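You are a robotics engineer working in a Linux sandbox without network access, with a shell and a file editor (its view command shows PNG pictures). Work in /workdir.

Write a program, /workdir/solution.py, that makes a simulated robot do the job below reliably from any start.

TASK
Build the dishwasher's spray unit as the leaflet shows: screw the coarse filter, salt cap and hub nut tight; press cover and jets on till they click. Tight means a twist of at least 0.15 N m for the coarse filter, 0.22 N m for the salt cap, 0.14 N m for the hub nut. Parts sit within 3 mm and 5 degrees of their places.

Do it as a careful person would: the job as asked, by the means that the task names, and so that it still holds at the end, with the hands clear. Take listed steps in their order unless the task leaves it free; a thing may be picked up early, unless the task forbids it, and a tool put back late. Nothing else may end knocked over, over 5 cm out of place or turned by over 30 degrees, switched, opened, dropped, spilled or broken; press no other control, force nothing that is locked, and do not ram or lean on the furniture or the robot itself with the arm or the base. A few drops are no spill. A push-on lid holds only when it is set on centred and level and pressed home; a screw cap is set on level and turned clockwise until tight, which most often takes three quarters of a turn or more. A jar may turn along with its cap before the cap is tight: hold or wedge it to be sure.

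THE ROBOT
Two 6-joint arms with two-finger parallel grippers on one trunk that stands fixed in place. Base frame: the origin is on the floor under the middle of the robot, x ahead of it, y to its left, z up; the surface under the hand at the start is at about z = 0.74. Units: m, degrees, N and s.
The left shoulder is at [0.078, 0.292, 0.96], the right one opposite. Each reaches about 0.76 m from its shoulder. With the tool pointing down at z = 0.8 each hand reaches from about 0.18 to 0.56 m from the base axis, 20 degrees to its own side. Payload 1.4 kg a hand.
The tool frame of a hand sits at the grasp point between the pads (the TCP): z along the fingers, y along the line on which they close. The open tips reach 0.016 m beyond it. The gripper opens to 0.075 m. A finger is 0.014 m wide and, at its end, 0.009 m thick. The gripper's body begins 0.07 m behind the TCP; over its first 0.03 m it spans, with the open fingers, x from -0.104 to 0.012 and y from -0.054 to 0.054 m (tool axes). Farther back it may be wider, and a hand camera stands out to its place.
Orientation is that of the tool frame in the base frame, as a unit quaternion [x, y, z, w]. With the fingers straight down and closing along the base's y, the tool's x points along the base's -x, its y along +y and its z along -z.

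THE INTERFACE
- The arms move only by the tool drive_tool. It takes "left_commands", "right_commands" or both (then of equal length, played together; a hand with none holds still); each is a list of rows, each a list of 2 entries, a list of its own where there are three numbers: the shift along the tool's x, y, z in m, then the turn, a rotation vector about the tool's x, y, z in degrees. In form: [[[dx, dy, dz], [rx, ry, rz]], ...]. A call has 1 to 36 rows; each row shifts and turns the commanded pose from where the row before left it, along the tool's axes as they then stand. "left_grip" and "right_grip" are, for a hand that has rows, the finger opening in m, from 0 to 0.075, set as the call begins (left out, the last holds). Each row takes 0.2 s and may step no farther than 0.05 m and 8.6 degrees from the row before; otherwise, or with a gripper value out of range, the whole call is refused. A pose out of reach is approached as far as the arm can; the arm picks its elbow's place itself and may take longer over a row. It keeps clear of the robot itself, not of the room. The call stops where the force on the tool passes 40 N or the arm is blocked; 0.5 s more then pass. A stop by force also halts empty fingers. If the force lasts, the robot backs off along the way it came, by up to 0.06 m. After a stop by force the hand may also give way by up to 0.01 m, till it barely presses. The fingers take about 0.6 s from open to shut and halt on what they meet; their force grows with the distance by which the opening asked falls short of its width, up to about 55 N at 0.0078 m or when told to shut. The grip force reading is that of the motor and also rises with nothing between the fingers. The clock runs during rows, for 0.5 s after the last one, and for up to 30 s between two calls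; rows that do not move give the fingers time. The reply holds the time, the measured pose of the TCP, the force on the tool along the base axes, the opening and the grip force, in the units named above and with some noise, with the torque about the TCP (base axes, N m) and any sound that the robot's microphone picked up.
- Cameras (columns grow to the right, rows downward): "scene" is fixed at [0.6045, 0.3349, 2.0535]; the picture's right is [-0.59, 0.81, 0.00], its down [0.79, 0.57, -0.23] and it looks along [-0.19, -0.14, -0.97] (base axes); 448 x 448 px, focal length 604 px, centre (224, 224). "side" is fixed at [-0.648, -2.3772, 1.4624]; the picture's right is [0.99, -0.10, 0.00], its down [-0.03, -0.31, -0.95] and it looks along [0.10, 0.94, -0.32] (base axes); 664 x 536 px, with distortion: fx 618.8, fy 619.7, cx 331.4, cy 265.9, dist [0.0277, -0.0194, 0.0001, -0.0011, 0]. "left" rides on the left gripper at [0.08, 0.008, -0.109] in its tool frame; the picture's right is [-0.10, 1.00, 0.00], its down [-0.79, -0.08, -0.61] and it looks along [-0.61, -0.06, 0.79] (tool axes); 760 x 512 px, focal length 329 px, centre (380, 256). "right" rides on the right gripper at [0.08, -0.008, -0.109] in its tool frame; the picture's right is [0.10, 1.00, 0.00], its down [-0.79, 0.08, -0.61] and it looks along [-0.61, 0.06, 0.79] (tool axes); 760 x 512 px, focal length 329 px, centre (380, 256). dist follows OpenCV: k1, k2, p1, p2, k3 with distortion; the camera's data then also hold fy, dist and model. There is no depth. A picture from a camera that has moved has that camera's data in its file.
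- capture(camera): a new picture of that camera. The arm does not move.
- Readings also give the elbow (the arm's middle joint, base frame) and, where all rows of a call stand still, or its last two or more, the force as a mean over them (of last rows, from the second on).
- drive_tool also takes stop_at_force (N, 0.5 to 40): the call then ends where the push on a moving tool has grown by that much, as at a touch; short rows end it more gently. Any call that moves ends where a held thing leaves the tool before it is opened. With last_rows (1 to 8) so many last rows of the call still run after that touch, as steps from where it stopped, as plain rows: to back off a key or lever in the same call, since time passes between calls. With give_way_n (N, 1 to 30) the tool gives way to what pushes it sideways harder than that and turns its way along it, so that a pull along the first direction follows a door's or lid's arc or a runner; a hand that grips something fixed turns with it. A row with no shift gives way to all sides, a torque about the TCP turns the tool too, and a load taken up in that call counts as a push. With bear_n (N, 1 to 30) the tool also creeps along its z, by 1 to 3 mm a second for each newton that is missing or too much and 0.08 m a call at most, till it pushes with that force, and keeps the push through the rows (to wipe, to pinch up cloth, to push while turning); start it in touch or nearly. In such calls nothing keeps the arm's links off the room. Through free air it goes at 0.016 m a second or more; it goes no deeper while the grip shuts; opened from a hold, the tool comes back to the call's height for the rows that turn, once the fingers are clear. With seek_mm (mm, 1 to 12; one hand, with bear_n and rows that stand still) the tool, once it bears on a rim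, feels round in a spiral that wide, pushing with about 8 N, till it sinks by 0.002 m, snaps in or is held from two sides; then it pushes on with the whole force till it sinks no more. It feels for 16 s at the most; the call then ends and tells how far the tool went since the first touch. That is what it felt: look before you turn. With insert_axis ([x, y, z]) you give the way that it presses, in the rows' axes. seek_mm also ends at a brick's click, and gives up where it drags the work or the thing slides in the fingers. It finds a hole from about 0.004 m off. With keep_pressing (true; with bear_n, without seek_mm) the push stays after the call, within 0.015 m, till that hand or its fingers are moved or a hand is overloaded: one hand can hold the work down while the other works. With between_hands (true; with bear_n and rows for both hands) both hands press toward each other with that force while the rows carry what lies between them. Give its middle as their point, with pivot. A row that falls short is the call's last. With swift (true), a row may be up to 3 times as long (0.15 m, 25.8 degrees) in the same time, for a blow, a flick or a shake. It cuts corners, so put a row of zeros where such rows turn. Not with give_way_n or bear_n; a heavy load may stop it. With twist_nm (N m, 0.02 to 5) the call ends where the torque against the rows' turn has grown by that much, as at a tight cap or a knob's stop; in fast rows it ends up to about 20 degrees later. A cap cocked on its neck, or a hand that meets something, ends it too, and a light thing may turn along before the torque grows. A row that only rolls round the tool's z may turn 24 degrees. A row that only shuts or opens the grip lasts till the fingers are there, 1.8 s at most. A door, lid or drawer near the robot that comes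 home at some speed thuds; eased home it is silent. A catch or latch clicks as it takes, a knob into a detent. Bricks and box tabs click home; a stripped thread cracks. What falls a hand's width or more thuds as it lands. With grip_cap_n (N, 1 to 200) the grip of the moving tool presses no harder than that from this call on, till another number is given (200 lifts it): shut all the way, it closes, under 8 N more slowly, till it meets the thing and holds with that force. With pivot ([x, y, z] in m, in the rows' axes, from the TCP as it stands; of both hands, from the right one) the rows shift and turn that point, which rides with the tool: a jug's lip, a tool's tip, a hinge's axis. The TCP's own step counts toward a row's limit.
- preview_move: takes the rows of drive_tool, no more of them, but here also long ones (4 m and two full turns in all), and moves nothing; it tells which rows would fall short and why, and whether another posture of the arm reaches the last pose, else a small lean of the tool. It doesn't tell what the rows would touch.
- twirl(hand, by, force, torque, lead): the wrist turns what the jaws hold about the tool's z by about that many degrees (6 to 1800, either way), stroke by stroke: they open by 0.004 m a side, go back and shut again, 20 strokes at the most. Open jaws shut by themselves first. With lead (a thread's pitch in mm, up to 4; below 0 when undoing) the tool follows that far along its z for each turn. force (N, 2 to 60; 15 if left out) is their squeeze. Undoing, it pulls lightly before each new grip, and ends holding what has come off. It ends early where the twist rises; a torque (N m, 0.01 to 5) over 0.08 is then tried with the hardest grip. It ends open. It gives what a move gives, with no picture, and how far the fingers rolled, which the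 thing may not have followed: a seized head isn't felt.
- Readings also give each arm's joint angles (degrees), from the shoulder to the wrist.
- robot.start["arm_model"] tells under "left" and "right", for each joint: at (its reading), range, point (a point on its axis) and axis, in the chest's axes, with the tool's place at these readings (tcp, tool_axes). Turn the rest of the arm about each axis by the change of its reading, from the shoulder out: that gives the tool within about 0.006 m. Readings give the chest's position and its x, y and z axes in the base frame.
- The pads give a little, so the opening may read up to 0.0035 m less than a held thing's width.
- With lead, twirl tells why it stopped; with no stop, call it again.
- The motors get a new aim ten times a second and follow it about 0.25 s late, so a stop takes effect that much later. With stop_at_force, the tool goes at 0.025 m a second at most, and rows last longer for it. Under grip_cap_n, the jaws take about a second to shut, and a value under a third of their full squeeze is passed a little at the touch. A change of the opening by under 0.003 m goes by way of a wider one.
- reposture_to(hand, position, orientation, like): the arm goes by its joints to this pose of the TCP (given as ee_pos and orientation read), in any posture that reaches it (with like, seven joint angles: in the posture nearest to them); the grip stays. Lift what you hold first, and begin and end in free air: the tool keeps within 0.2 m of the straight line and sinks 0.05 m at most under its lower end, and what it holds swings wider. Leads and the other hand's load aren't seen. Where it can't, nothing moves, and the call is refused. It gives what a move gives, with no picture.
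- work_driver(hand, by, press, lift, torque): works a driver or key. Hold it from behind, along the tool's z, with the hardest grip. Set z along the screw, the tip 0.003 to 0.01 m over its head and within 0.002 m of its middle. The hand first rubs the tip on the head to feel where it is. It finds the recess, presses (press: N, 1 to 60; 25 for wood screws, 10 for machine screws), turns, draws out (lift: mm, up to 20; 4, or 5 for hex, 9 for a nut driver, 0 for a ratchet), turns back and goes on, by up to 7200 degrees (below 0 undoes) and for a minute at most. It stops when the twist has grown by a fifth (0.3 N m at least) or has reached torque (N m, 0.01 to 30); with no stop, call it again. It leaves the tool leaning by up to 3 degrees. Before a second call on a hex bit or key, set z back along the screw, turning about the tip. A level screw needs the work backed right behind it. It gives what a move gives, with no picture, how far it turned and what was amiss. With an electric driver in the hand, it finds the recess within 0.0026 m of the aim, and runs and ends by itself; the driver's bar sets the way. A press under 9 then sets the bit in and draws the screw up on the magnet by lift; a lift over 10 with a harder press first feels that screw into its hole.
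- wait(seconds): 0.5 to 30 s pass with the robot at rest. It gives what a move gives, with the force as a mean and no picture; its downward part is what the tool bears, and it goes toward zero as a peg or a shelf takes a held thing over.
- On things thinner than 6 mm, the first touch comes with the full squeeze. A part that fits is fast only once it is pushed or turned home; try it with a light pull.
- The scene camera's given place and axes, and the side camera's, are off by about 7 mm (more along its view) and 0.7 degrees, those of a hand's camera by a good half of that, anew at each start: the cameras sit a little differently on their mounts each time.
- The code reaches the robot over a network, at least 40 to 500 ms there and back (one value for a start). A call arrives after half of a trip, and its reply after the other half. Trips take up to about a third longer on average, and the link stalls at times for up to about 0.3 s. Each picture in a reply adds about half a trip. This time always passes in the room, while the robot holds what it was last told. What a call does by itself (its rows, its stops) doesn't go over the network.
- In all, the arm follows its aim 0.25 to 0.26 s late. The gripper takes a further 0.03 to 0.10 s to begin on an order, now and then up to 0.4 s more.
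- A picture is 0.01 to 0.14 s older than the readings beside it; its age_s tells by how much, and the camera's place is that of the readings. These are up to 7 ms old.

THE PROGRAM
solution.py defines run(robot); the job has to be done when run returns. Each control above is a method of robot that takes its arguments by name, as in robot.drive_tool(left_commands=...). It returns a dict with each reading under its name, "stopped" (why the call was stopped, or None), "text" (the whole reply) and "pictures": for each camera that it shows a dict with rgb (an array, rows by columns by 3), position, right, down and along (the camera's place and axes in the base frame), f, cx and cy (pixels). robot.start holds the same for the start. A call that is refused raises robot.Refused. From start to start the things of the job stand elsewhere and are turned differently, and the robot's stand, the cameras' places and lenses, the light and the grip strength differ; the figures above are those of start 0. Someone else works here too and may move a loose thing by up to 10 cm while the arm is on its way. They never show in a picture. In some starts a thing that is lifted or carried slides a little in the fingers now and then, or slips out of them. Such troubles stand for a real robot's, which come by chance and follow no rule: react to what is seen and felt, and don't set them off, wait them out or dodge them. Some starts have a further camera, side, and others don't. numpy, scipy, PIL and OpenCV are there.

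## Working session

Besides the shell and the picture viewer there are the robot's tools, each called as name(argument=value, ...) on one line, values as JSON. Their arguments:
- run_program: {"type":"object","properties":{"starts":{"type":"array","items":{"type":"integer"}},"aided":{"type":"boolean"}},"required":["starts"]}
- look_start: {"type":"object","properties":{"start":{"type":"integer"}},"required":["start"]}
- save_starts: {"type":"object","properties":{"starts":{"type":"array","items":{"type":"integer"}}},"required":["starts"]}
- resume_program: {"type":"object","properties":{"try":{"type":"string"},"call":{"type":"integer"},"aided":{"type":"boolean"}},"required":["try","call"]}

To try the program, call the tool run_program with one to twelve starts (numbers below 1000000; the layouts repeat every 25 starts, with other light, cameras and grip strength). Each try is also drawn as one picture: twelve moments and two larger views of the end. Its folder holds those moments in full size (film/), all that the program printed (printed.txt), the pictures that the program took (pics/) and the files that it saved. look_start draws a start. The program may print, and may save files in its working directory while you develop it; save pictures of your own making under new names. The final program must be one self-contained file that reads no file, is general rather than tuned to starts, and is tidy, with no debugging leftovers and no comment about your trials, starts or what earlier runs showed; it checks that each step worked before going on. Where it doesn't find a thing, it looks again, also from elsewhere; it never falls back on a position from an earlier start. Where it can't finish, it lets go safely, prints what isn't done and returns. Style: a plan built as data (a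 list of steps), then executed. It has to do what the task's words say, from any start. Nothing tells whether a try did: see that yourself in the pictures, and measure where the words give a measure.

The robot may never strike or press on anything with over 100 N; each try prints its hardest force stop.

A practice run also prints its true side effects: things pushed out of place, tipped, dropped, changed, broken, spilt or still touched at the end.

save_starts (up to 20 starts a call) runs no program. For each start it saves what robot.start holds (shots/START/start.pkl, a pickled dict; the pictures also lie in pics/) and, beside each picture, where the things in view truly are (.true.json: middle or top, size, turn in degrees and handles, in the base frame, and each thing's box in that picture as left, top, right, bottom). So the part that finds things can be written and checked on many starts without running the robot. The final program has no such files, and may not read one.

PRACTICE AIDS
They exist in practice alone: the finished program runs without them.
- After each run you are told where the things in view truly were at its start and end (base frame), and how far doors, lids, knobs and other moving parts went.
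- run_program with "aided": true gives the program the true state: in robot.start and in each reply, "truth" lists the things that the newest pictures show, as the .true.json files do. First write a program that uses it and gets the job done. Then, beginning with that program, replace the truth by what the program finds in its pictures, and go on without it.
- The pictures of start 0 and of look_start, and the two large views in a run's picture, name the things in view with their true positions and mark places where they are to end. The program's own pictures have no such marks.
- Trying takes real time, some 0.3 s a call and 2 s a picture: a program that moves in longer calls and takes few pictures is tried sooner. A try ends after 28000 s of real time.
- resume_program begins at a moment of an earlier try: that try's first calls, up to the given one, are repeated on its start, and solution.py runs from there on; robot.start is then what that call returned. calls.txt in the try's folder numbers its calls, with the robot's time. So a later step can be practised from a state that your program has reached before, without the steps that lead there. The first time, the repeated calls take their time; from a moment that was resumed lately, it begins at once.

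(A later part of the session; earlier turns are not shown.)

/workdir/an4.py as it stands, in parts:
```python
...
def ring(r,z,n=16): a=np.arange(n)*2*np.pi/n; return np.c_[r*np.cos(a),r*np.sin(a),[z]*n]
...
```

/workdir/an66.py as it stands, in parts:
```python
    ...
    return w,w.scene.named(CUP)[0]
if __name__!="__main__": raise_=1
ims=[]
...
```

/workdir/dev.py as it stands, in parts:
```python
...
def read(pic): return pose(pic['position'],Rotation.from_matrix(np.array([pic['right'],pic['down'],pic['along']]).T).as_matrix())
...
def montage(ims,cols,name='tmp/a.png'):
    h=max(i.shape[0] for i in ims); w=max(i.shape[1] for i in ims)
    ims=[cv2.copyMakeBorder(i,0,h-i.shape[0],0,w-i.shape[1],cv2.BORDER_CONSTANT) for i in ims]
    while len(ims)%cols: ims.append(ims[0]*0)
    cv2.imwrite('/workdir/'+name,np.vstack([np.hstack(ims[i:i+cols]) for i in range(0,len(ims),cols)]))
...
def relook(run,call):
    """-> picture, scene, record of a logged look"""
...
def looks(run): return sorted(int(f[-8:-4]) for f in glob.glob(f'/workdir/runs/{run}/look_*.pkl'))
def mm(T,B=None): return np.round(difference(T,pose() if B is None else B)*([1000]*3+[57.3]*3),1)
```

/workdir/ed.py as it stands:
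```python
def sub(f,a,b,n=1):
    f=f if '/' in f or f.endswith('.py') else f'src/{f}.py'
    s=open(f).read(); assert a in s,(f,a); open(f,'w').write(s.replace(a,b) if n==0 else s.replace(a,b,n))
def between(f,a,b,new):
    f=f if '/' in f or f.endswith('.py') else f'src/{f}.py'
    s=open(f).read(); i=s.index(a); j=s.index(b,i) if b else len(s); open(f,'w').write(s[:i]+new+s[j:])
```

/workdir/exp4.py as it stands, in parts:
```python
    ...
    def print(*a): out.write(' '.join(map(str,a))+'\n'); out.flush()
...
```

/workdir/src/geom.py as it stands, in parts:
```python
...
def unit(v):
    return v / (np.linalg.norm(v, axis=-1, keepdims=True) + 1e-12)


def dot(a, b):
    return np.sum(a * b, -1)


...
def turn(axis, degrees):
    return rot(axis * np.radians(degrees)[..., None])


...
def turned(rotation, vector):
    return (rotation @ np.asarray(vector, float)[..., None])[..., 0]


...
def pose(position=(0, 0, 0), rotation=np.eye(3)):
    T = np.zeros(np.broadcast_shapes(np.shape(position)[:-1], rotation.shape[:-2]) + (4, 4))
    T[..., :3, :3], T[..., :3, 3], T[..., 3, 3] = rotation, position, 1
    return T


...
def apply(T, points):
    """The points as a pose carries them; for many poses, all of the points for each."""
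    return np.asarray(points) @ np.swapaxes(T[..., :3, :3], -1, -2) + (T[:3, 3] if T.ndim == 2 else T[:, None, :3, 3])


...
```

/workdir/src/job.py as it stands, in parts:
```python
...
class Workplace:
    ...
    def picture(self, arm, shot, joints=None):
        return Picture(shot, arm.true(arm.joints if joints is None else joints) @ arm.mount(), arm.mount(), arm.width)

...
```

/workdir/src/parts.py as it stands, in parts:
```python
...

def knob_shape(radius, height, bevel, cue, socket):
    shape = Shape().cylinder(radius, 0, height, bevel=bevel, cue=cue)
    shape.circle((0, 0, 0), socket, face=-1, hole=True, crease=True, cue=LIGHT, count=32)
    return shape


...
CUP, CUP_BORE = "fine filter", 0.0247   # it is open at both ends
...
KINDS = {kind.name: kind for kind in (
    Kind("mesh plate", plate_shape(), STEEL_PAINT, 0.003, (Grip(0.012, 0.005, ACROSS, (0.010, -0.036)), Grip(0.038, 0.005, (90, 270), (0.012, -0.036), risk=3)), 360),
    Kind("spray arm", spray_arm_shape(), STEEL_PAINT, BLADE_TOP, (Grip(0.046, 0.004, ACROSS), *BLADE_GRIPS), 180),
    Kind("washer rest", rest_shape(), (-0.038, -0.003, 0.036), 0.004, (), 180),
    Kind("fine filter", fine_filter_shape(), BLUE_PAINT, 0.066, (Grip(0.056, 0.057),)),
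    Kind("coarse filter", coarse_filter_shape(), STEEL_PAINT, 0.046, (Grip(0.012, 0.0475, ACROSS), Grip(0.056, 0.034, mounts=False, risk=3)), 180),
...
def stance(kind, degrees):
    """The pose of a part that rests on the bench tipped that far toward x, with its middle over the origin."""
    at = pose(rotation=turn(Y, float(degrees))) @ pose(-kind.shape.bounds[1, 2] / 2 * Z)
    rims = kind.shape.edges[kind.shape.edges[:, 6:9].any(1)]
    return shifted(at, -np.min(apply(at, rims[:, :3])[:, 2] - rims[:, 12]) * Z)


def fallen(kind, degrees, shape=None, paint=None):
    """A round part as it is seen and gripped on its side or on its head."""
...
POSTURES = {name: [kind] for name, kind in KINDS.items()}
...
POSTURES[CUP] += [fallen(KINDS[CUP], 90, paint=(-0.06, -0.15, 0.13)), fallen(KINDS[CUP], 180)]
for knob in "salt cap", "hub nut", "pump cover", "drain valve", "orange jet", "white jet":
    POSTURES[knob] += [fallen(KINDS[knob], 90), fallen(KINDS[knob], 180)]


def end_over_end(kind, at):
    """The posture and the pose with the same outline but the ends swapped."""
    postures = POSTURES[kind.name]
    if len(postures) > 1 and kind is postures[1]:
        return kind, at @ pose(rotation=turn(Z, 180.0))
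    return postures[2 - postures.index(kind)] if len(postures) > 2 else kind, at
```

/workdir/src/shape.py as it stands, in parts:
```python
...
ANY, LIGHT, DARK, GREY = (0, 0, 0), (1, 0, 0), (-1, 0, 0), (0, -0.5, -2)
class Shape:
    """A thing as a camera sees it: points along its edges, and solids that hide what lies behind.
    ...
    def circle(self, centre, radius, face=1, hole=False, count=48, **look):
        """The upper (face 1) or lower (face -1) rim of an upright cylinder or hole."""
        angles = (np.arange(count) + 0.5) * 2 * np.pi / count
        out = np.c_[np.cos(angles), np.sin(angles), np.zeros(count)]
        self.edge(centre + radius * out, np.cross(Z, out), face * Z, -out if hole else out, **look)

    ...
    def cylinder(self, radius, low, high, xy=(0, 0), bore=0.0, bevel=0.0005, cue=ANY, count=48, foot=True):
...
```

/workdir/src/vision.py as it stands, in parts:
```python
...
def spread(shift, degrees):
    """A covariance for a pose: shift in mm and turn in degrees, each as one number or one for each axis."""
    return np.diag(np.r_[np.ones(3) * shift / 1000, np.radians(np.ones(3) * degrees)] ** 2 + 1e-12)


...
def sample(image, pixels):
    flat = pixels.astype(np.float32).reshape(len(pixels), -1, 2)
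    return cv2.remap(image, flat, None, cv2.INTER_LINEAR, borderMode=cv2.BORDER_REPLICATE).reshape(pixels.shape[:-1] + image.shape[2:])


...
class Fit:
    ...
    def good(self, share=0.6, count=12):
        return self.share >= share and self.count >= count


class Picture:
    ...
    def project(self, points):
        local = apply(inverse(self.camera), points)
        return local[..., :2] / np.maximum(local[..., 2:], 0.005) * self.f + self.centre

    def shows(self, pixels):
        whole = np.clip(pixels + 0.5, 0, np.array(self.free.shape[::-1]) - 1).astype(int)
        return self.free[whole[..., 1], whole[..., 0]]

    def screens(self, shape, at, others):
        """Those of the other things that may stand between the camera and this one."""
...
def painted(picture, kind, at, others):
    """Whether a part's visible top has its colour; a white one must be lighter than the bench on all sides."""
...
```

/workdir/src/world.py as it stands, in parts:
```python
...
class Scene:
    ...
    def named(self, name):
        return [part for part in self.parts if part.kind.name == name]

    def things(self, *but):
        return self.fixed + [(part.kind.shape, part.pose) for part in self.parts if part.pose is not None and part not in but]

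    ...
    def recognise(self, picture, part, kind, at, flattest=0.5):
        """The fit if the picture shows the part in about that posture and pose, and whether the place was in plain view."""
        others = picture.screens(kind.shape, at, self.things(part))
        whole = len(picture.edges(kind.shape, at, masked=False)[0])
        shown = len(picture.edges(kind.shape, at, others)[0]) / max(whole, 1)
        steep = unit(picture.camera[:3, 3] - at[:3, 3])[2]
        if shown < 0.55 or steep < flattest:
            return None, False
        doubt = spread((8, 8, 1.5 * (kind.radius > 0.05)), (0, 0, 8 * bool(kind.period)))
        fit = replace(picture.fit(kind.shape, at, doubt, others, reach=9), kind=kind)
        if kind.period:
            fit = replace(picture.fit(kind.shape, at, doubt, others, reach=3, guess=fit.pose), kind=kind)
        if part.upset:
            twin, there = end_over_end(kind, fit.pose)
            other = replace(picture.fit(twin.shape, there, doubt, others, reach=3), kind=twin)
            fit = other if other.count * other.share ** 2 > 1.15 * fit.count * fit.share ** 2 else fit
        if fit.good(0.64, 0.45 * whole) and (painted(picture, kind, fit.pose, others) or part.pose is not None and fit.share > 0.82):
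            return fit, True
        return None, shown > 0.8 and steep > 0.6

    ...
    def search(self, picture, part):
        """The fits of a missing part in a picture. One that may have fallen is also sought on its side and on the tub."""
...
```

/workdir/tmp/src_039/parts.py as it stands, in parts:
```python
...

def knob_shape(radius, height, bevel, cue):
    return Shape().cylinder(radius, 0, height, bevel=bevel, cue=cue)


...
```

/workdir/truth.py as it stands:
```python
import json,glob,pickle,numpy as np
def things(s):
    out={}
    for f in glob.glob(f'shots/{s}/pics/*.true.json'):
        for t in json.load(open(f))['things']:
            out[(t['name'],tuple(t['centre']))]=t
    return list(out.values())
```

run_program(starts=[1])

```text
start 1: the program ran to its end; ended at 925 s after 406 calls; force stops 0; side effects: none; picture: runs/043_start1/film.png
truly, at the start (base frame, m): drain valve middle [0.272, -0.008, 0.751], turned 61.0 degrees; mesh plate middle [0.338, 0.47, 0.749], turned -82.0 degrees; fine filter middle [0.552, 0.206, 0.773], turned 139.0 degrees; salt seal middle [0.45, -0.017, 0.756], turned -87.0 degrees; bearing washer middle [0.453, -0.091, 0.757], turned -87.0 degrees; spray arm middle [0.529, 0.435, 0.749], turned -64.0 degrees; pump cover middle [0.301, -0.12, 0.748], turned 168.0 degrees; coarse filter middle [0.554, 0.107, 0.768], turned 135.0 degrees; salt cap middle [0.557, -0.191, 0.75], turned -4.0 degrees; hub nut middle [0.372, -0.069, 0.749], turned -85.0 degrees; orange jet middle [0.297, 0.044, 0.748], turned 178.0 degrees; orange jet middle [0.502, -0.144, 0.748], turned -20.0 degrees; white jet middle [0.536, -0.093, 0.746], turned 106.0 degrees; white jet middle [0.45, -0.143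, 0.746], turned -108.0 degrees; trap bottom middle [0.31, -0.315, 0.768], turned -78.0 degrees; trap body middle [0.418, -0.275, 0.779], turned 80.0 degrees
truly, at the end (base frame, m): drain valve middle [0.254, -0.009, 0.749], turned 1.0 degrees; mesh plate middle [0.338, 0.47, 0.749], turned -82.0 degrees; fine filter middle [0.356, -0.047, 0.767], turned 52.0 degrees; salt seal middle [0.454, -0.017, 0.756], turned -88.0 degrees; bearing washer middle [0.455, -0.091, 0.757], turned -88.0 degrees; spray arm middle [0.529, 0.435, 0.749], turned -64.0 degrees; pump cover middle [0.522, 0.193, 0.748], turned 26.0 degrees; coarse filter middle [0.554, 0.107, 0.768], turned 135.0 degrees; salt cap middle [0.542, -0.175, 0.75], turned -47.0 degrees; hub nut middle [0.373, -0.175, 0.756], turned 1.0 degrees; orange jet middle [0.297, 0.044, 0.748], turned 178.0 degrees; orange jet middle [0.573, -0.105, 0.748], turned -29.0 degrees; white jet middle [0.536, -0.093, 0.746], turned 106.0 degrees; white jet middle [0.568, 0.243, 0.746], turned -66.0 degrees; trap bottom middle [0.31, -0.315, 0.768], turned -78.0 degrees; crumb catcher middle [0.31, -0.225, 0.765], turned -90.0 degrees
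```

```bash
cd /workdir; grep -v "look \|approach\|survey\|located\|down \|lifted" runs/043_start1/notes.txt | sed 's/Grip(.*spare=[0-9.]*)//; s/np.float64//g; s/array//g' | cut -c1-250 | head -150
```

```text
[36 92s] ===== orange jet 8.4 left  tilt 46 0 [ 142.4 -330.4    0.     0.    -0.   174. ] [  -4. -174.    7.]
[46 126s] shut 0.0 0.2 [ 1.2 -0.4  1.3 -0.1  0.  -0.1]
[47 128s] FAILURE orange jet Traceback (most recent call last):
  File "solution.py", line 2281, in run
    at = tip(w, part, P[2], pose())
  File "solution.py", line 2264, in tip
    w.pick(part, carry); w.lay_aside(carry.arm, carry.target)
    ~~~~~~^^^^^^^^^^^^^
  File "solution.py", line 1653, in pick
    self.close_on(part, part.pose, carry)
    ~~~~~~~~~~~~~^^^^^^^^^^^^^^^^^^^^^^^^
  File "solution.py", line 1644, in close_on
    raise Failure("the fingers did not close on it")
<run_path>.Failure: the fingers did not close on it

[48 130s] ===== hub nut 4.2 right  tilt 46 0 [  12.1 -255.6    0.     0.    -0.  -144. ] [  19. -369.   16.]
[57 157s] shut 0.0318 33.8 [ 1.1  1.2 -0.2  0.4 -0.   0.2]
[61 168s] in hand 1.00 40 / 1.00 40 [ 0.6 -0.3 -0.2 -0.1  0.   0. ] [ 1.  -0.3 -1.  -0.2  0.2  0. ]
[63 172s] aside ["stopped in row 8 (right hand): the force on the tool changed by as much as was asked; the commanded pose now lies on the row's line, as far along as t"] [-0.6 -2.3  3.8 -1.5  0.5  0.5]
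[64 174s] aside ["stopped in row 9 (right hand): the force on the tool changed by as much as was asked; the commanded pose now lies on the row's line, as far along as t"] [-0.2 -2.7  3.8 -3.   0.5  1.2]
[65 177s] aside ["stopped in row 11 (right hand): the force on the tool changed by as much as was asked; the commanded pose now lies on the row's line, as far along as "] [ 1.  -2.8  3.8 -5.5  0.4  2.4]
[71 186s] TIPPED hub nut [  19. -360.    0.   -0.    0.  -90.] [(90, (0.81), 66, ([  11.7, -360.6,   -0. ,   91.5]))]
[75 194s] TIPPED hub nut [  19. -360.    0.   -0.    0.  -90.] [(90, (0.74), 60, ([  12. , -360.7,    0. ,   90.2]))]
[75 194s] ===== hub nut 8.1 right  tilt 0 0 [  12.  -360.7    0.    -0.     0.    90.2] [  -1. -260.    0.]
[78 203s] FAILURE hub nut Traceback (most recent call last):
  File "solution.py", line 2284, in run
    at = tip(w, part, P[1], pose(rotation=turn(Z, 180.0)))
  File "solution.py", line 2264, in tip
    w.pick(part, carry); w.lay_aside(carry.arm, carry.target)
    ~~~~~~^^^^^^^^^^^^^
  File "solution.py", line 1652, in pick
    self.locate(part, carry)
    ~~~~~~~~~~~^^^^^^^^^^^^^
  File "solution.py", line 1623, in locate
    raise Failure("it is not where it was")
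<run_path>.Failure: it is not where it was

[79 206s] ===== fine filter 3.9 left  tilt 36 0 [197.   21.2   0.   -0.   -0.   96. ] [  16. -238.   26.]
[98 237s] shut 0.0541 33.5 [ 0.1  0.3 -0.6  0.1  0.1  0. ]
[104 253s] in hand 0.96 45 / 0.96 46 [-0.9  0.  -0.5  0.1  0.6 -0. ] [-0.2 -0.2 -0.1  0.3  1.4  0. ]
[107 258s] aside [] [ 5.4 -7.9  0.5 -1.7 -1.1 -0. ]
[113 270s] TIPPED fine filter [  -9. -220.   -0.    0.    0.  -36.] [(90, (0.91), 62, ([  -3.7, -231.7,   -0. ,  141.6]))]
[116 279s] TIPPED fine filter [  -9. -220.   -0.    0.    0.  -36.] []
[116 279s] NOT LYING
[116 279s] ===== fine filter 2.2 right  tilt 28 0 [  -9. -220.   -0.    0.   -0.  144.] [  11. -204.   32.]
[120 293s] FAILURE fine filter Traceback (most recent call last):
  File "solution.py", line 2284, in run
    at = tip(w, part, P[1], pose(rotation=turn(Z, 180.0)))
  File "solution.py", line 2264, in tip
    w.pick(part, carry); w.lay_aside(carry.arm, carry.target)
    ~~~~~~^^^^^^^^^^^^^
  File "solution.py", line 1652, in pick
    self.locate(part, carry)
    ~~~~~~~~~~~^^^^^^^^^^^^^
  File "solution.py", line 1623, in locate
    raise Failure("it is not where it was")
<run_path>.Failure: it is not where it was

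[121 296s] ===== salt cap 3.9 right  tilt 46 0 [ 195.9 -375.1    0.    -0.    -0.   114. ] [ 154. -368.   25.]
[139 323s] shut 0.0506 31.3 [-0.3 -0.  -0.6 -0.1 -0.   0.3]
[144 338s] in hand 0.98 41 / 0.98 41 [ 1.7 -0.2 -0.5  0.2 -1.9  0. ] [ 2.1 -0.2 -1.1  0.4 -2.   0. ]
[146 342s] aside ["stopped in row 8 (right hand): the force on the tool changed by as much as was asked; the commanded pose now lies on the row's line, as far along as t"] [ 3.9 -1.2  1.6 -1.  -0.8  0.1]
[148 346s] aside [] [ 7.6 -1.6  0.8 -1.8 -2.8 -0.1]
[155 362s] TIPPED salt cap [ 148.1 -360.     0.     0.     0.   -54. ] [(90, (1.0), 61, ([ 147.1, -367.5,    0. ,  125.8]))]
[158 369s] TIPPED salt cap [ 148.1 -360.     0.     0.     0.   -54. ] [(90, (1.0), 62, ([ 146.5, -365.4,    0. ,  126.4]))]
[158 369s] ===== salt cap 6.6 right  tilt 0 0 [ 146.5 -365.4    0.     0.    -0.   126.4] [ 148. -360.    0.]
[168 392s] shut 0.0504 31.3 [-0.  -0.2 -2.1 -0.2 -0.  -0.2]
[174 408s] in hand 0.81 50 / 0.81 50 [ 1.9 -0.1  0.3 -0.   1.3  0.2] [1.6 0.  0.9 0.  1.6 0.2]
[176 412s] aside ["stopped in row 6 (right hand): the force on the tool changed by as much as was asked; the commanded pose now lies on the row's line, as far along as t"] [-1.6 -1.4 -0.2 -0.4  0.3 -0.2]
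[179 416s] ===== salt cap 3.2 right  tilt 30 0 [ 146.5 -361.4    0.     0.     0.   -54.2] [ 190. -368.    9.]
[191 438s] shut 0.0502 32.3 [ 0.6 -0.4  0.1  0.1 -0.2 -0.2]
[196 451s] in hand 0.95 36 / 0.95 37 [ 1.1 -0.1  0.6 -0.1 -0.4  0.8] [ 0.8 -0.1  1.4 -0.2 -0.2  0.8]
[199 456s] aside [] [ 7.2  0.5  1.3  0.3 -1.4 -0.1]
[201 460s] aside [] [17.2  2.5  0.3  0.6 -3.6 -0.2]
[207 468s] TIPPED salt cap [ 167. -360.    0.   -0.   -0.  -18.] [(0, (0.95), 59, ([ 182.1, -361.5,    0. ,   -0. ]))]
[210 476s] TIPPED salt cap [ 167. -360.    0.   -0.   -0.  -18.] [(0, (0.97), 60, ([ 182.4, -361.9,    0. ,    0. ]))]
[210 476s] NOT INVERTED
[210 476s] STAND UP salt cap 180
[210 476s] ===== salt cap 3.6 right  tilt 46 0 [ 182.4 -361.9    0.    -0.     0.   162. ] [ 154. -368.   25.]
[214 489s] FAILURE it is not where it was
[219 498s] AFTER salt cap 0 True
[219 498s] ===== pump cover 4.5 left  tilt 46 0 [ -60.8 -304.6    0.    -0.     0.   120. ] [158.  12.  15.]
[239 535s] shut 0.0309 33.8 [ 0.9 -0.3  0.4 -0.5 -0.2  0.1]
[244 549s] in hand 0.84 36 / 0.98 40 [ 0.3 -0.3  0.2 -0.2  2.4 -0. ] [ 2.  -0.1 -2.2 -0.5  4.1  0. ]
[246 552s] aside ["stopped in row 7 (left hand): the force on the tool changed by as much as was asked; the commanded pose now lies on the row's line, as far along as th"] [-1.5 -0.9 -2.2 -0.4  0.8  0. ]
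[252 563s] TIPPED pump cover [158.2  20.    0.   -0.    0.  -90. ] [(90, (0.84), 68, ([ 159.8,   26.8,    0. , -103.2]))]
[255 572s] TIPPED pump cover [158.2  20.    0.   -0.    0.  -90. ] [(90, (1.0), 66, ([158.6,  25.7,   0. ,  76.9]))]
[255 572s] ===== pump cover 5.2 left  tilt 46 0 [158.6  25.7   0.    0.   -0.   76.9] [177.   5.   7.]
[260 589s] FAILURE pump cover Traceback (most recent call last):
  File "solution.py", line 2284, in run
    at = tip(w, part, P[1], pose(rotation=turn(Z, 180.0)))
  File "solution.py", line 2264, in tip
    w.pick(part, carry); w.lay_aside(carry.arm, carry.target)
    ~~~~~~^^^^^^^^^^^^^
  File "solution.py", line 1652, in pick
    self.locate(part, carry)
    ~~~~~~~~~~~^^^^^^^^^^^^^
  File "solution.py", line 1623, in locate
    raise Failure("it is not where it was")
<run_path>.Failure: it is not where it was

[261 595s] ===== drain valve 6.6 right  tilt 46 0 [ -89.5 -195.3    0.    -0.    -0.  -102. ] [-106. -290.    8.]
[271 624s] shut 0.0165 32.3 [-0.2  0.7  0.5 -0.  -0.3  0.2]
[275 634s] in hand 0.71 29 / 0.86 36 [-0.2  0.1  0.6  0.1  0.2  0. ] [-1.8  0.2  3.7  0.9  1.   0. ]
[278 639s] aside [] [ 0.6 -1.6 -4.6 -0.4  0.2  0.1]
[284 647s] TIPPED drain valve [-106. -280.   -0.    0.   -0.  -90.] [(90, (1.0), 70, ([-103.7, -277.5,   -0. ,  -90.5]))]
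[287 652s] TIPPED drain valve [-106. -280.   -0.    0.   -0.  -90.] [(90, (1.0), 70, ([-104.1, -277.6,   -0. ,  -90.8]))]
[287 652s] WRONG WAY
[287 652s] ===== drain valve 9.3 left  tilt 0 0 [-104.1 -277.6    0.    -0.     0.    89.2] [-106. -200.    0.]
[302 684s] shut 0.0165 33.9 [-0.1 -0.4  0.9 -0.2 -0.1 -0. ]
[307 692s] in hand 0.70 28 / 0.95 39 [ 0.2 -0.1  0.2 -0.   0.1  0.1] [-2.5 -0.5  5.1 -0.2  0.5  1.8]
[310 697s] aside [] [-0.7 -0.3 -4.2 -0.2  0.  -0.3]
[313 701s] ===== drain valve 2.9 right  tilt 46 0 [-106.6 -200.3    0.     0.     0.    89.7] [-110. -309.   10.]
[318 719s] FAILURE drain valve Traceback (most recent call last):
  File "solution.py", line 2284, in run
    at = tip(w, part, P[1], pose(rotation=turn(Z, 180.0)))
  File "solution.py", line 2264, in tip
    w.pick(part, carry); w.lay_aside(carry.arm, carry.target)
    ~~~~~~^^^^^^^^^^^^^
  File "solution.py", line 1652, in pick
    self.locate(part, carry)
    ~~~~~~~~~~~^^^^^^^^^^^^^
  File "solution.py", line 1623, in locate
    raise Failure("it is not where it was")
<run_path>.Failure: it is not where it was

[319 724s] ===== white jet 8.5 right  tilt 46 0 [  85.8 -326.8    0.     0.     0.  -174. ] [-109. -326.    7.]
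[334 757s] shut 0.0148 33.7 [-0.4 -0.  -0.7  0.   0.   0.1]
[340 772s] in hand 0.91 30 / 0.91 30 [ 0.   0.3 -0.2  0.1 -0.  -0. ] [ 0.7  0.2 -1.2  0.4  0.5  0. ]
[342 776s] aside ["stopped in row 7 (right hand): the force on the tool changed by as much as was asked; the commanded pose now lies on the row's line, as far along as t"] [ 0.6  0.4  1.5 -0.5  0.1  0.3]
[343 778s] aside ["stopped in row 7 (right hand): the force on the tool changed by as much as was asked; the commanded pose now lies on the row's line, as far along as t"] [ 0.9 -0.4  1.9 -1.1  0.1  0.5]
[344 780s] aside ["stopped in row 9 (right hand): the force on the tool changed by as much as was asked; the commanded pose now lies on the row's line, as far along as t"] [ 0.7 -2.5  1.4 -1.5  0.5  0.6]
[350 788s] TIPPED white jet [-109.3 -320.    -0.     0.    -0.   -90. ] [(0, (0.67), 47, ([-110.9, -320.5,   -0. ,    0. ])), (90, (0.86), 60, ([-110.6, -321.8,   -0. , -171.1]))]
[353 795s] TIPPED white jet [-109.3 -320.    -0.     0.    -0.   -90. ] [(0, (0.69), 48, ([-110.6, -320.5,   -0. ,    0. ])), (90, (0.81), 57, ([-110.2, -321.5,    0. , -171.7]))]
[353 795s] WRONG WAY
[353 795s] ===== white jet 17.0 left  tilt 21 0 [-110.2 -321.5    0.    -0.     0.     8.3] [171.  40.   0.]
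[366 832s] shut 0.0123 31.2 [-0.5 -0.4  1.2 -0.2  0.1 -0. ]
[371 850s] in hand 0.44 12 / 0.52 13 [ 1.9 -0.4  0.4 -0.   0.   0. ] [-0.1 -0.5  3.2 -0.2  1.8  0.2]
[373 854s] aside ["stopped in row 5 (left hand): the force on the tool changed by as much as was asked; the commanded pose now lies on the row's line, as far along as th"] [ 0.4  6.   5.3  0.6 -0.1  0.3]
[375 857s] aside [] [ 1.6  7.5  4.7  1.  -0.3  0.1]
[376 860s] aside ["stopped in row 10 (left hand): the force on the tool changed by as much as was asked; the commanded pose now lies on the row's line, as far along as t"] [ 3.7 16.4  0.8  2.5 -0.6  0.3]
[379 864s] ===== white jet 8.7 left  tilt 24 0 [174.3  56.4   0.    0.    0.  -89.6] [ -67. -326.    6.]
[397 890s] shut 0.0122 30.7 [-1.1  0.6  0.7 -0.3  0.1  0.1]
[399 896s] STOP stopped in row 11 (left hand): the held thing left the tool; the commanded pose is now the measured one
[399 896s] FAILURE white jet Traceback (most recent call last):
  File "solution.py", line 2284, in run
    at = tip(w, part, P[1], pose(rotation=turn(Z, 180.0)))
  File "solution.py", line 2264, in tip
    w.pick(part, carry); w.lay_aside(carry.arm, carry.target)
                         ~~~~~~~~~~~^^^^^^^^^^^^^^^^^^^^^^^^^
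```

```bash
cd /workdir; tail -n 30 runs/043_start1/notes.txt | grep -v "look \|approach\|survey\|located\|down \|lifted\|^  " | cut -c1-200; cat > an70.py <<'E'
from dev import *
run='043_start1'
def crop(c,xy,r=.035,z=.01,size=250):
    c=max(k for k in looks(run) if k<=c); pic,S,d=relook(run,c); P=np.array([xy[0]/1000,xy[1]/1000,z]); u=pic.project(P); R=329*r/np.linalg.norm(pic.camera[:3,3]-P); s=size/2/R
    im=cv2.warpAffine(np.clip(pic.rgb[:,:,::-1],0,255).astype('uint8'),np.array([[s,0,size/2-s*u[0]],[0,s,size/2-s*u[1]]]),(size,size),flags=cv2.INTER_CUBIC)
    return cv2.putText(im,str(c),(3,15),0,.5,(0,0,255),2)
if __name__=='__main__':
  montage([crop(*a) for a in ((40,(142,-330)),(71,(12,-360)),(75,(12,-360)),(78,(12,-360)),(113,(-4,-231),.07,.03),(116,(-4,-231),.07,.03),(120,(-4,-231),.07,.03),(158,(146,-365),.05,.026),(207,(182,-361),.045),(210,(182,-361),.045),(214,(182,-361),.045),(252,(159,26)),(255,(159,26)),(260,(159,26)),(284,(-104,-277),.025),(287,(-104,-277),.025),(318,(-106,-200),.025),(350,(-110,-321),.025),(353,(-110,-321),.025),(358,(-110,-321),.025),(385,(174,56),.025))],7)
E
python3 an70.py
```

```text
<run_path>.Failure: the left hand was stopped on its way: stopped in row 11 (left hand): the held thing left the tool; the commanded pose is now the measured one

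[400 898s] ===== coarse filter 2.0 left Grip(width=0.056, height=0.034, yaws=(), xy=(0, 0), mounts=False, risk=3, roll=0, spare=0.007) tilt 40 0 [191.  -77.3   0.    0.   -0.  124. ] [171. -48.  25.]
[403 910s] FAILURE coarse filter Traceback (most recent call last):
<run_path>.Failure: it is not where it was
```

View /workdir/tmp/a.png

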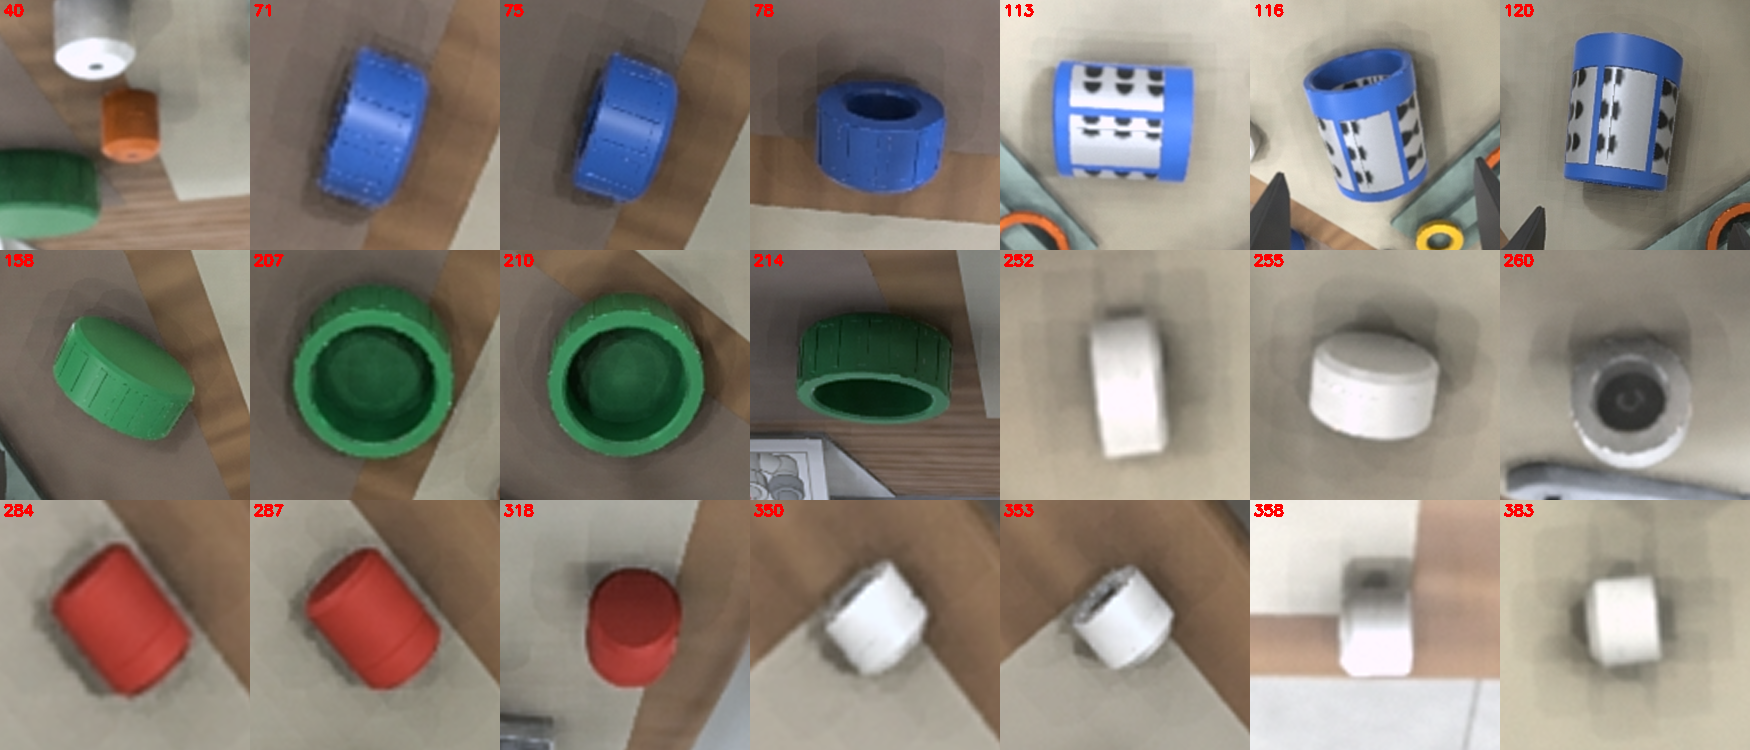

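```bash
cd /workdir; cat > tmp/e.py <<'E'
from ed import *
import re
sub('parts','''def knob_shape(radius, height, bevel, cue, socket):
    shape = Shape().cylinder(radius, 0, height, bevel=bevel, cue=cue)
    shape.circle((0, 0, 0), socket, face=-1, hole=True, crease=True, cue=LIGHT, count=32)
    return shape
''','''def knob_shape(radius, height, bevel, cue):
    return Shape().cylinder(radius, 0, height, bevel=bevel, cue=cue)
''')
s=open('src/parts.py').read(); s=re.sub(r'(knob_shape\([^)]*[A-Z]+), [0-9.]+\)',r'\1)',s); open('src/parts.py','w').write(s)
between('parts','''for knob in "salt cap", "hub nut"''',None,'''for knob in "salt cap", "hub nut", "pump cover", "drain valve", "orange jet", "white jet":
    POSTURES[knob] += [fallen(KINDS[knob], 90), fallen(KINDS[knob], 180)]
# What tells a part's ends apart: a dark and a light ring on it, each as radius and height.
MARKS = {CUP: ((0.0282, 0.056), (0.0282, 0.010)), "salt cap": ((0.018, 0), (0.0235, 0)), "hub nut": ((0.007, 0), (0.013, 0)),
         "pump cover": ((0.007, 0), (0.014, 0)), "orange jet": ((0.0028, 0), (0.0064, 0)), "white jet": ((0.0028, 0), (0.0064, 0))}


def end_over_end(kind, at):
    """The posture and the pose with the same outline but the ends swapped."""
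    return POSTURES[kind.name][2 - kind.tipped // 90], at @ pose(rotation=turn(Z, 180.0))
''')
open('src/vision.py','a').write('''

def marked(picture, kind, at):
    """How many times lighter one ring of a part's mark is than the other, or None if they are out of sight."""
    out, at = turned(turn(Z, np.arange(0.0, 360, 10)), X), at @ stance(KINDS[kind.name], kind.tipped)
    dark, light = (apply(at, radius * out + height * Z) for radius, height in MARKS[kind.name])
    normals = (out if kind.name == CUP else -Z) @ at[:3, :3].T
    seen = (dot(normals, unit(picture.camera[:3, 3] - dark)) > 0.33) & picture.shows(picture.project(dark))
    if seen.sum() < 6:
        return None
    dark, light = (np.median(sample(picture.colour, picture.project(ring[seen]))[:, 0]) + 5 for ring in (dark, light))
    return light / dark


def right_way_round(picture, fit):
    """The fit with the part's ends swapped if its mark says so."""
    kind, at = end_over_end(fit.kind, fit.pose)
    one, other = marked(picture, fit.kind, fit.pose), marked(picture, kind, at)
    swapped = (other or 0) > 1.3 or (one or 9) < 1.15 and fit.kind.name != CUP
    return replace(fit, kind=kind, pose=at) if swapped else fit
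''')
between('world','        doubt = spread((8, 8, 1.5 *','        return None, shown > 0.8','''        fit = fitted(picture, kind, at, others)
        plausible = fit.good(0.45, 0.3 * whole) and (painted(picture, kind, fit.pose, others) or part.pose is not None and fit.share > 0.82)
        if plausible and part.upset:
            fit = likeliest(picture, fit, others)
        if plausible and fit.good(0.64, 0.45 * whole * (fit.kind is kind)):
            return fit, True
''')
open('src/vision.py','a').write('''

def fitted(picture, kind, at, others):
    """The fit of a part that stands at about that pose."""
    doubt = spread((8, 8, 1.5 * (kind.radius > 0.05)), (0, 0, 8 * bool(kind.period)))
    fit = picture.fit(kind.shape, at, doubt, others, reach=9)
    return replace(picture.fit(kind.shape, at, doubt, others, reach=3, guess=fit.pose) if kind.period else fit, kind=kind)


def likeliest(picture, fit, others):
    """The best of a fit and those of the same part in its other postures."""
    upright, *fallen_over = POSTURES[fit.kind.name]
    guesses = [(kind, fit.pose @ pose(rotation=turn(Z, angle))) for kind in fallen_over[:1] for angle in np.arange(-75.0, 90, 25)]
    rivals = [fitted(picture, kind, at, others) for kind, at in guesses + [(upright, fit.pose)] * bool(fit.kind.period and fit.kind.tipped)]
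    fit = max([fit] + rivals, key=lambda other: other.share + 0.04 * (other is fit) + 0.04 * (not other.kind.period))
    return right_way_round(picture, fit) if fit.kind.name in MARKS else fit
''')
E
python3 tmp/e.py; cat > an71.py <<'E'
from dev import *
run='043_start1'
def T(c,name,xy,run=run,idx=0):
    c=max(k for k in looks(run) if k<=c); pic,S,d=relook(run,c); p=S.named(name)[idx]; p.pose=None; p.loose=True; p.upset=True; t=time.process_time()
    for q in S.named(name): q.pose=None
    fits=[f for f in S.search(pic,p) if np.linalg.norm(f.pose[:2,3]*1000-xy)<30]
    out=[]
    for f in fits:
        m=(marked(pic,f.kind,f.pose),marked(pic,*end_over_end(f.kind,f.pose))) if name in MARKS else ()
        out.append('%d %.2f %d %s %s'%(f.kind.tipped,f.share,f.count,mm(f.pose)[[0,1,5]],[x and round(float(x),2) for x in m]))
    print(c,name,'%.1fs'%(time.process_time()-t),out,flush=True)
if __name__=='__main__':
  for a in [(c,'hub nut',(12,-360)) for c in (71,75,78)]+[(c,'fine filter',(-4,-231)) for c in (113,116,120)]+[(c,'salt cap',(146,-365)) for c in (155,158)]+[(c,'salt cap',(182,-361)) for c in (207,210,214)]+[(c,'pump cover',(159,26)) for c in (252,255,260)]+[(c,'drain valve',(-104,-277)) for c in (284,287)]+[(c,'white jet',(-110,-321)) for c in (350,353,358)]+[(385,'white jet',(174,56))]+[(888,'orange jet',(-76,203),'038_start147'),(1063,'orange jet',(-114,201),'038_start147'),(213,'fine filter',(-56,192),'038_start131'),(295,'pump cover',(-20,-320),'038_start141')]: T(*a)
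E
python3 an71.py
```

```text
71 hub nut 2.6s ['90 0.78 51 [  11.5 -360.5   91.5] [None, None]']
75 hub nut 2.4s ['90 0.73 48 [  11.2 -360.9   90.7] [None, None]']
78 hub nut 2.4s ['90 1.00 66 [  11.  -360.3   91.1] [2.07, None]']
113 fine filter 2.4s ['90 0.91 62 [  -3.7 -231.7  141.6] [1.39, 0.72]']
116 fine filter 2.0s []
120 fine filter 2.2s ['90 0.85 63 [  -6.3 -231.7  141.8] [1.42, 0.7]']
155 salt cap 2.7s ['90 1.00 61 [ 147.1 -367.5  -54.2] [None, None]']
158 salt cap 2.4s ['90 1.00 62 [ 146.5 -365.4  -53.6] [None, None]']
207 salt cap 2.6s ['180 0.95 59 [ 182.1 -361.5  180. ] [2.57, None]']
210 salt cap 2.5s ['180 0.97 60 [ 182.4 -361.9  180. ] [2.51, None]']
214 salt cap 2.5s []
252 pump cover 3.9s ['90 0.88 58 [159.8  26.7  77. ] [None, None]', '90 0.88 58 [159.8  26.7  77.1] [None, None]']
255 pump cover 3.1s ['90 1.00 66 [158.6  25.7  76.9] [None, 1.24]']
260 pump cover 2.1s []
284 drain valve 2.7s ['90 1.00 70 [-103.7 -277.5   89.5] []']
287 drain valve 2.7s ['90 1.00 70 [-104.1 -277.6  -90.5] []', '90 1.00 70 [-104.1 -277.6   89.2] []']
350 white jet 3.9s ['90 0.94 66 [-110.4 -321.7   88.5] [None, None]', '90 0.93 65 [-110.4 -321.7  -90.8] [None, None]']
353 white jet 3.5s ['90 0.96 67 [-110.  -321.9   86.6] [None, None]', '90 0.94 66 [-110.  -321.7  -90.9] [None, None]']
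358 white jet 2.9s ['90 0.96 67 [-114.  -321.2   89.6] [None, None]', '90 0.97 68 [-114.  -321.2   89.6] [None, None]']
383 white jet 3.8s ['90 0.86 60 [174.4  55.2   1. ] [None, None]', '90 0.86 60 [174.4  55.2   1.7] [None, None]']
888 orange jet 2.2s ['180 0.90 63 [-76.4 203.2 180. ] [3.6, None]', '180 0.90 63 [-76.4 203.2 -60.3] [3.62, None]']
1063 orange jet 1.9s ['180 0.93 65 [-115.   201.5  180. ] [2.97, None]', '180 0.91 64 [-115.   201.5  -77.7] [2.93, None]']
213 fine filter 1.6s ['90 0.88 53 [ -56.2  191.8 -173.8] [1.37, 0.54]']
295 pump cover 3.1s ['90 0.95 57 [ -20.6 -320.7   67.8] [None, None]', '90 0.95 57 [ -20.6 -320.7   68.2] [None, None]']
```

```bash
cd /workdir; cat > tmp/e.py <<'E'
from ed import *
sub('vision','''    seen = (dot(normals, unit(picture.camera[:3, 3] - dark)) > 0.33) & picture.shows(picture.project(dark))
    if seen.sum() < 6:
        return None
''','''    seen = (normals @ unit(picture.camera[:3, 3] - at[:3, 3]) > 0.33) & picture.shows(picture.project(dark)) & picture.shows(picture.project(light))
    if seen.sum() < 6:
        return 1.5
''')
sub('vision','or None if they are out of sight."""','; out of sight, a figure between a mark and none."""')
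sub('vision','than the other, ;','than the other;')
between('vision','    one, other = marked(','\n\ndef fitted','''    return replace(fit, kind=kind, pose=at) if marked(picture, kind, at) > marked(picture, fit.kind, fit.pose) else fit
''')
E
python3 tmp/e.py; cat > an72.py <<'E'
from dev import *
import re
if len(sys.argv)<2:
  for c,name,k,xy,yaw in ((214,'salt cap',2,(182,-361),0),(260,'pump cover',1,(159,26),77),(318,'drain valve',1,(-106,-200),90),(116,'fine filter',1,(-4,-231),141)):
    c=max(k for k in looks('043_start1') if k<=c); pic,S,d=relook('043_start1',c); p=S.named(name)[0]; p.upset=True; p.pose=pose((xy[0]/1e3,xy[1]/1e3,0),turn(Z,float(yaw))); p.kind=POSTURES[name][k]
    f=S.recognise(pic,p,p.kind,p.pose,.25)[0]; g=fitted(pic,p.kind,p.pose,[]); print(c,name,f and (f.kind.tipped,f.share,mm(f.pose)),g.share,g.count,painted(pic,p.kind,g.pose,[]),unit(pic.camera[:3,3]-p.pose[:3,3])[2])
for run in sys.argv[1:]:
    run=os.path.basename(run); bad=[]; n=0; L=looks(run)
    for c in L[3:60:2]:
        pic,S,d=relook(run,c)
        for p in S.parts:
            if p.loose and p.pose is not None and len(POSTURES[p.kind.name])>1 and np.linalg.norm(pic.camera[:3,3]-p.pose[:3,3])<.45:
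                p.upset=True; f=S.recognise(pic,p,p.kind,p.pose)[0]
                if f:
                    n+=1
                    if f.kind.tipped:
                        g=fitted(pic,p.kind,p.pose,pic.screens(p.kind.shape,p.pose,S.things(p)))
                        bad.append('%d %s %d %.2f/%d vs %.2f/%d d%.2f'%(c,p.kind.name,f.kind.tipped,f.share,f.count,g.share,g.count,np.linalg.norm(pic.camera[:3,3]-p.pose[:3,3])))
    print(run,n,bad,flush=True)
E
python3 an72.py; (python3 an72.py runs/037_start10[279] runs/037_start111 > tmp/a.txt & python3 an72.py runs/038_start12[5689]; wait; cat tmp/a.txt)
```

```text
214 salt cap (180, np.float64(1.0), array([ 181.4, -361.2,    0. ,   -0. ,    0. ,   -0. ])) 1.0 61 False 0.40111476310607014
260 pump cover None 0.7272727272727273 48 False 0.4032169801015983
318 drain valve (90, np.float64(1.0), array([-107.7, -194.6,   -0. ,   -0. ,    0. ,   91.6])) 1.0 70 True 0.3946806092377438
116 fine filter (90, np.float64(0.8333333333333334), array([  -5.1, -233.9,   -0. ,   -0. ,    0. ,  141.4])) 0.8333333333333334 100 True 0.9097471419922053
038_start125 31 ['472 white jet 90 0.88/46 vs 0.76/42 d0.31']
038_start126 14 []
038_start128 28 ['204 white jet 90 0.84/41 vs 0.74/35 d0.28']
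038_start129 38 ['202 white jet 90 0.95/38 vs 0.87/33 d0.32', '302 white jet 90 0.95/39 vs 0.81/35 d0.32']
037_start102 31 ['91 fine filter 180 0.95/94 vs 0.95/94 d0.32']
037_start107 28 []
037_start109 31 []
037_start111 38 []
```

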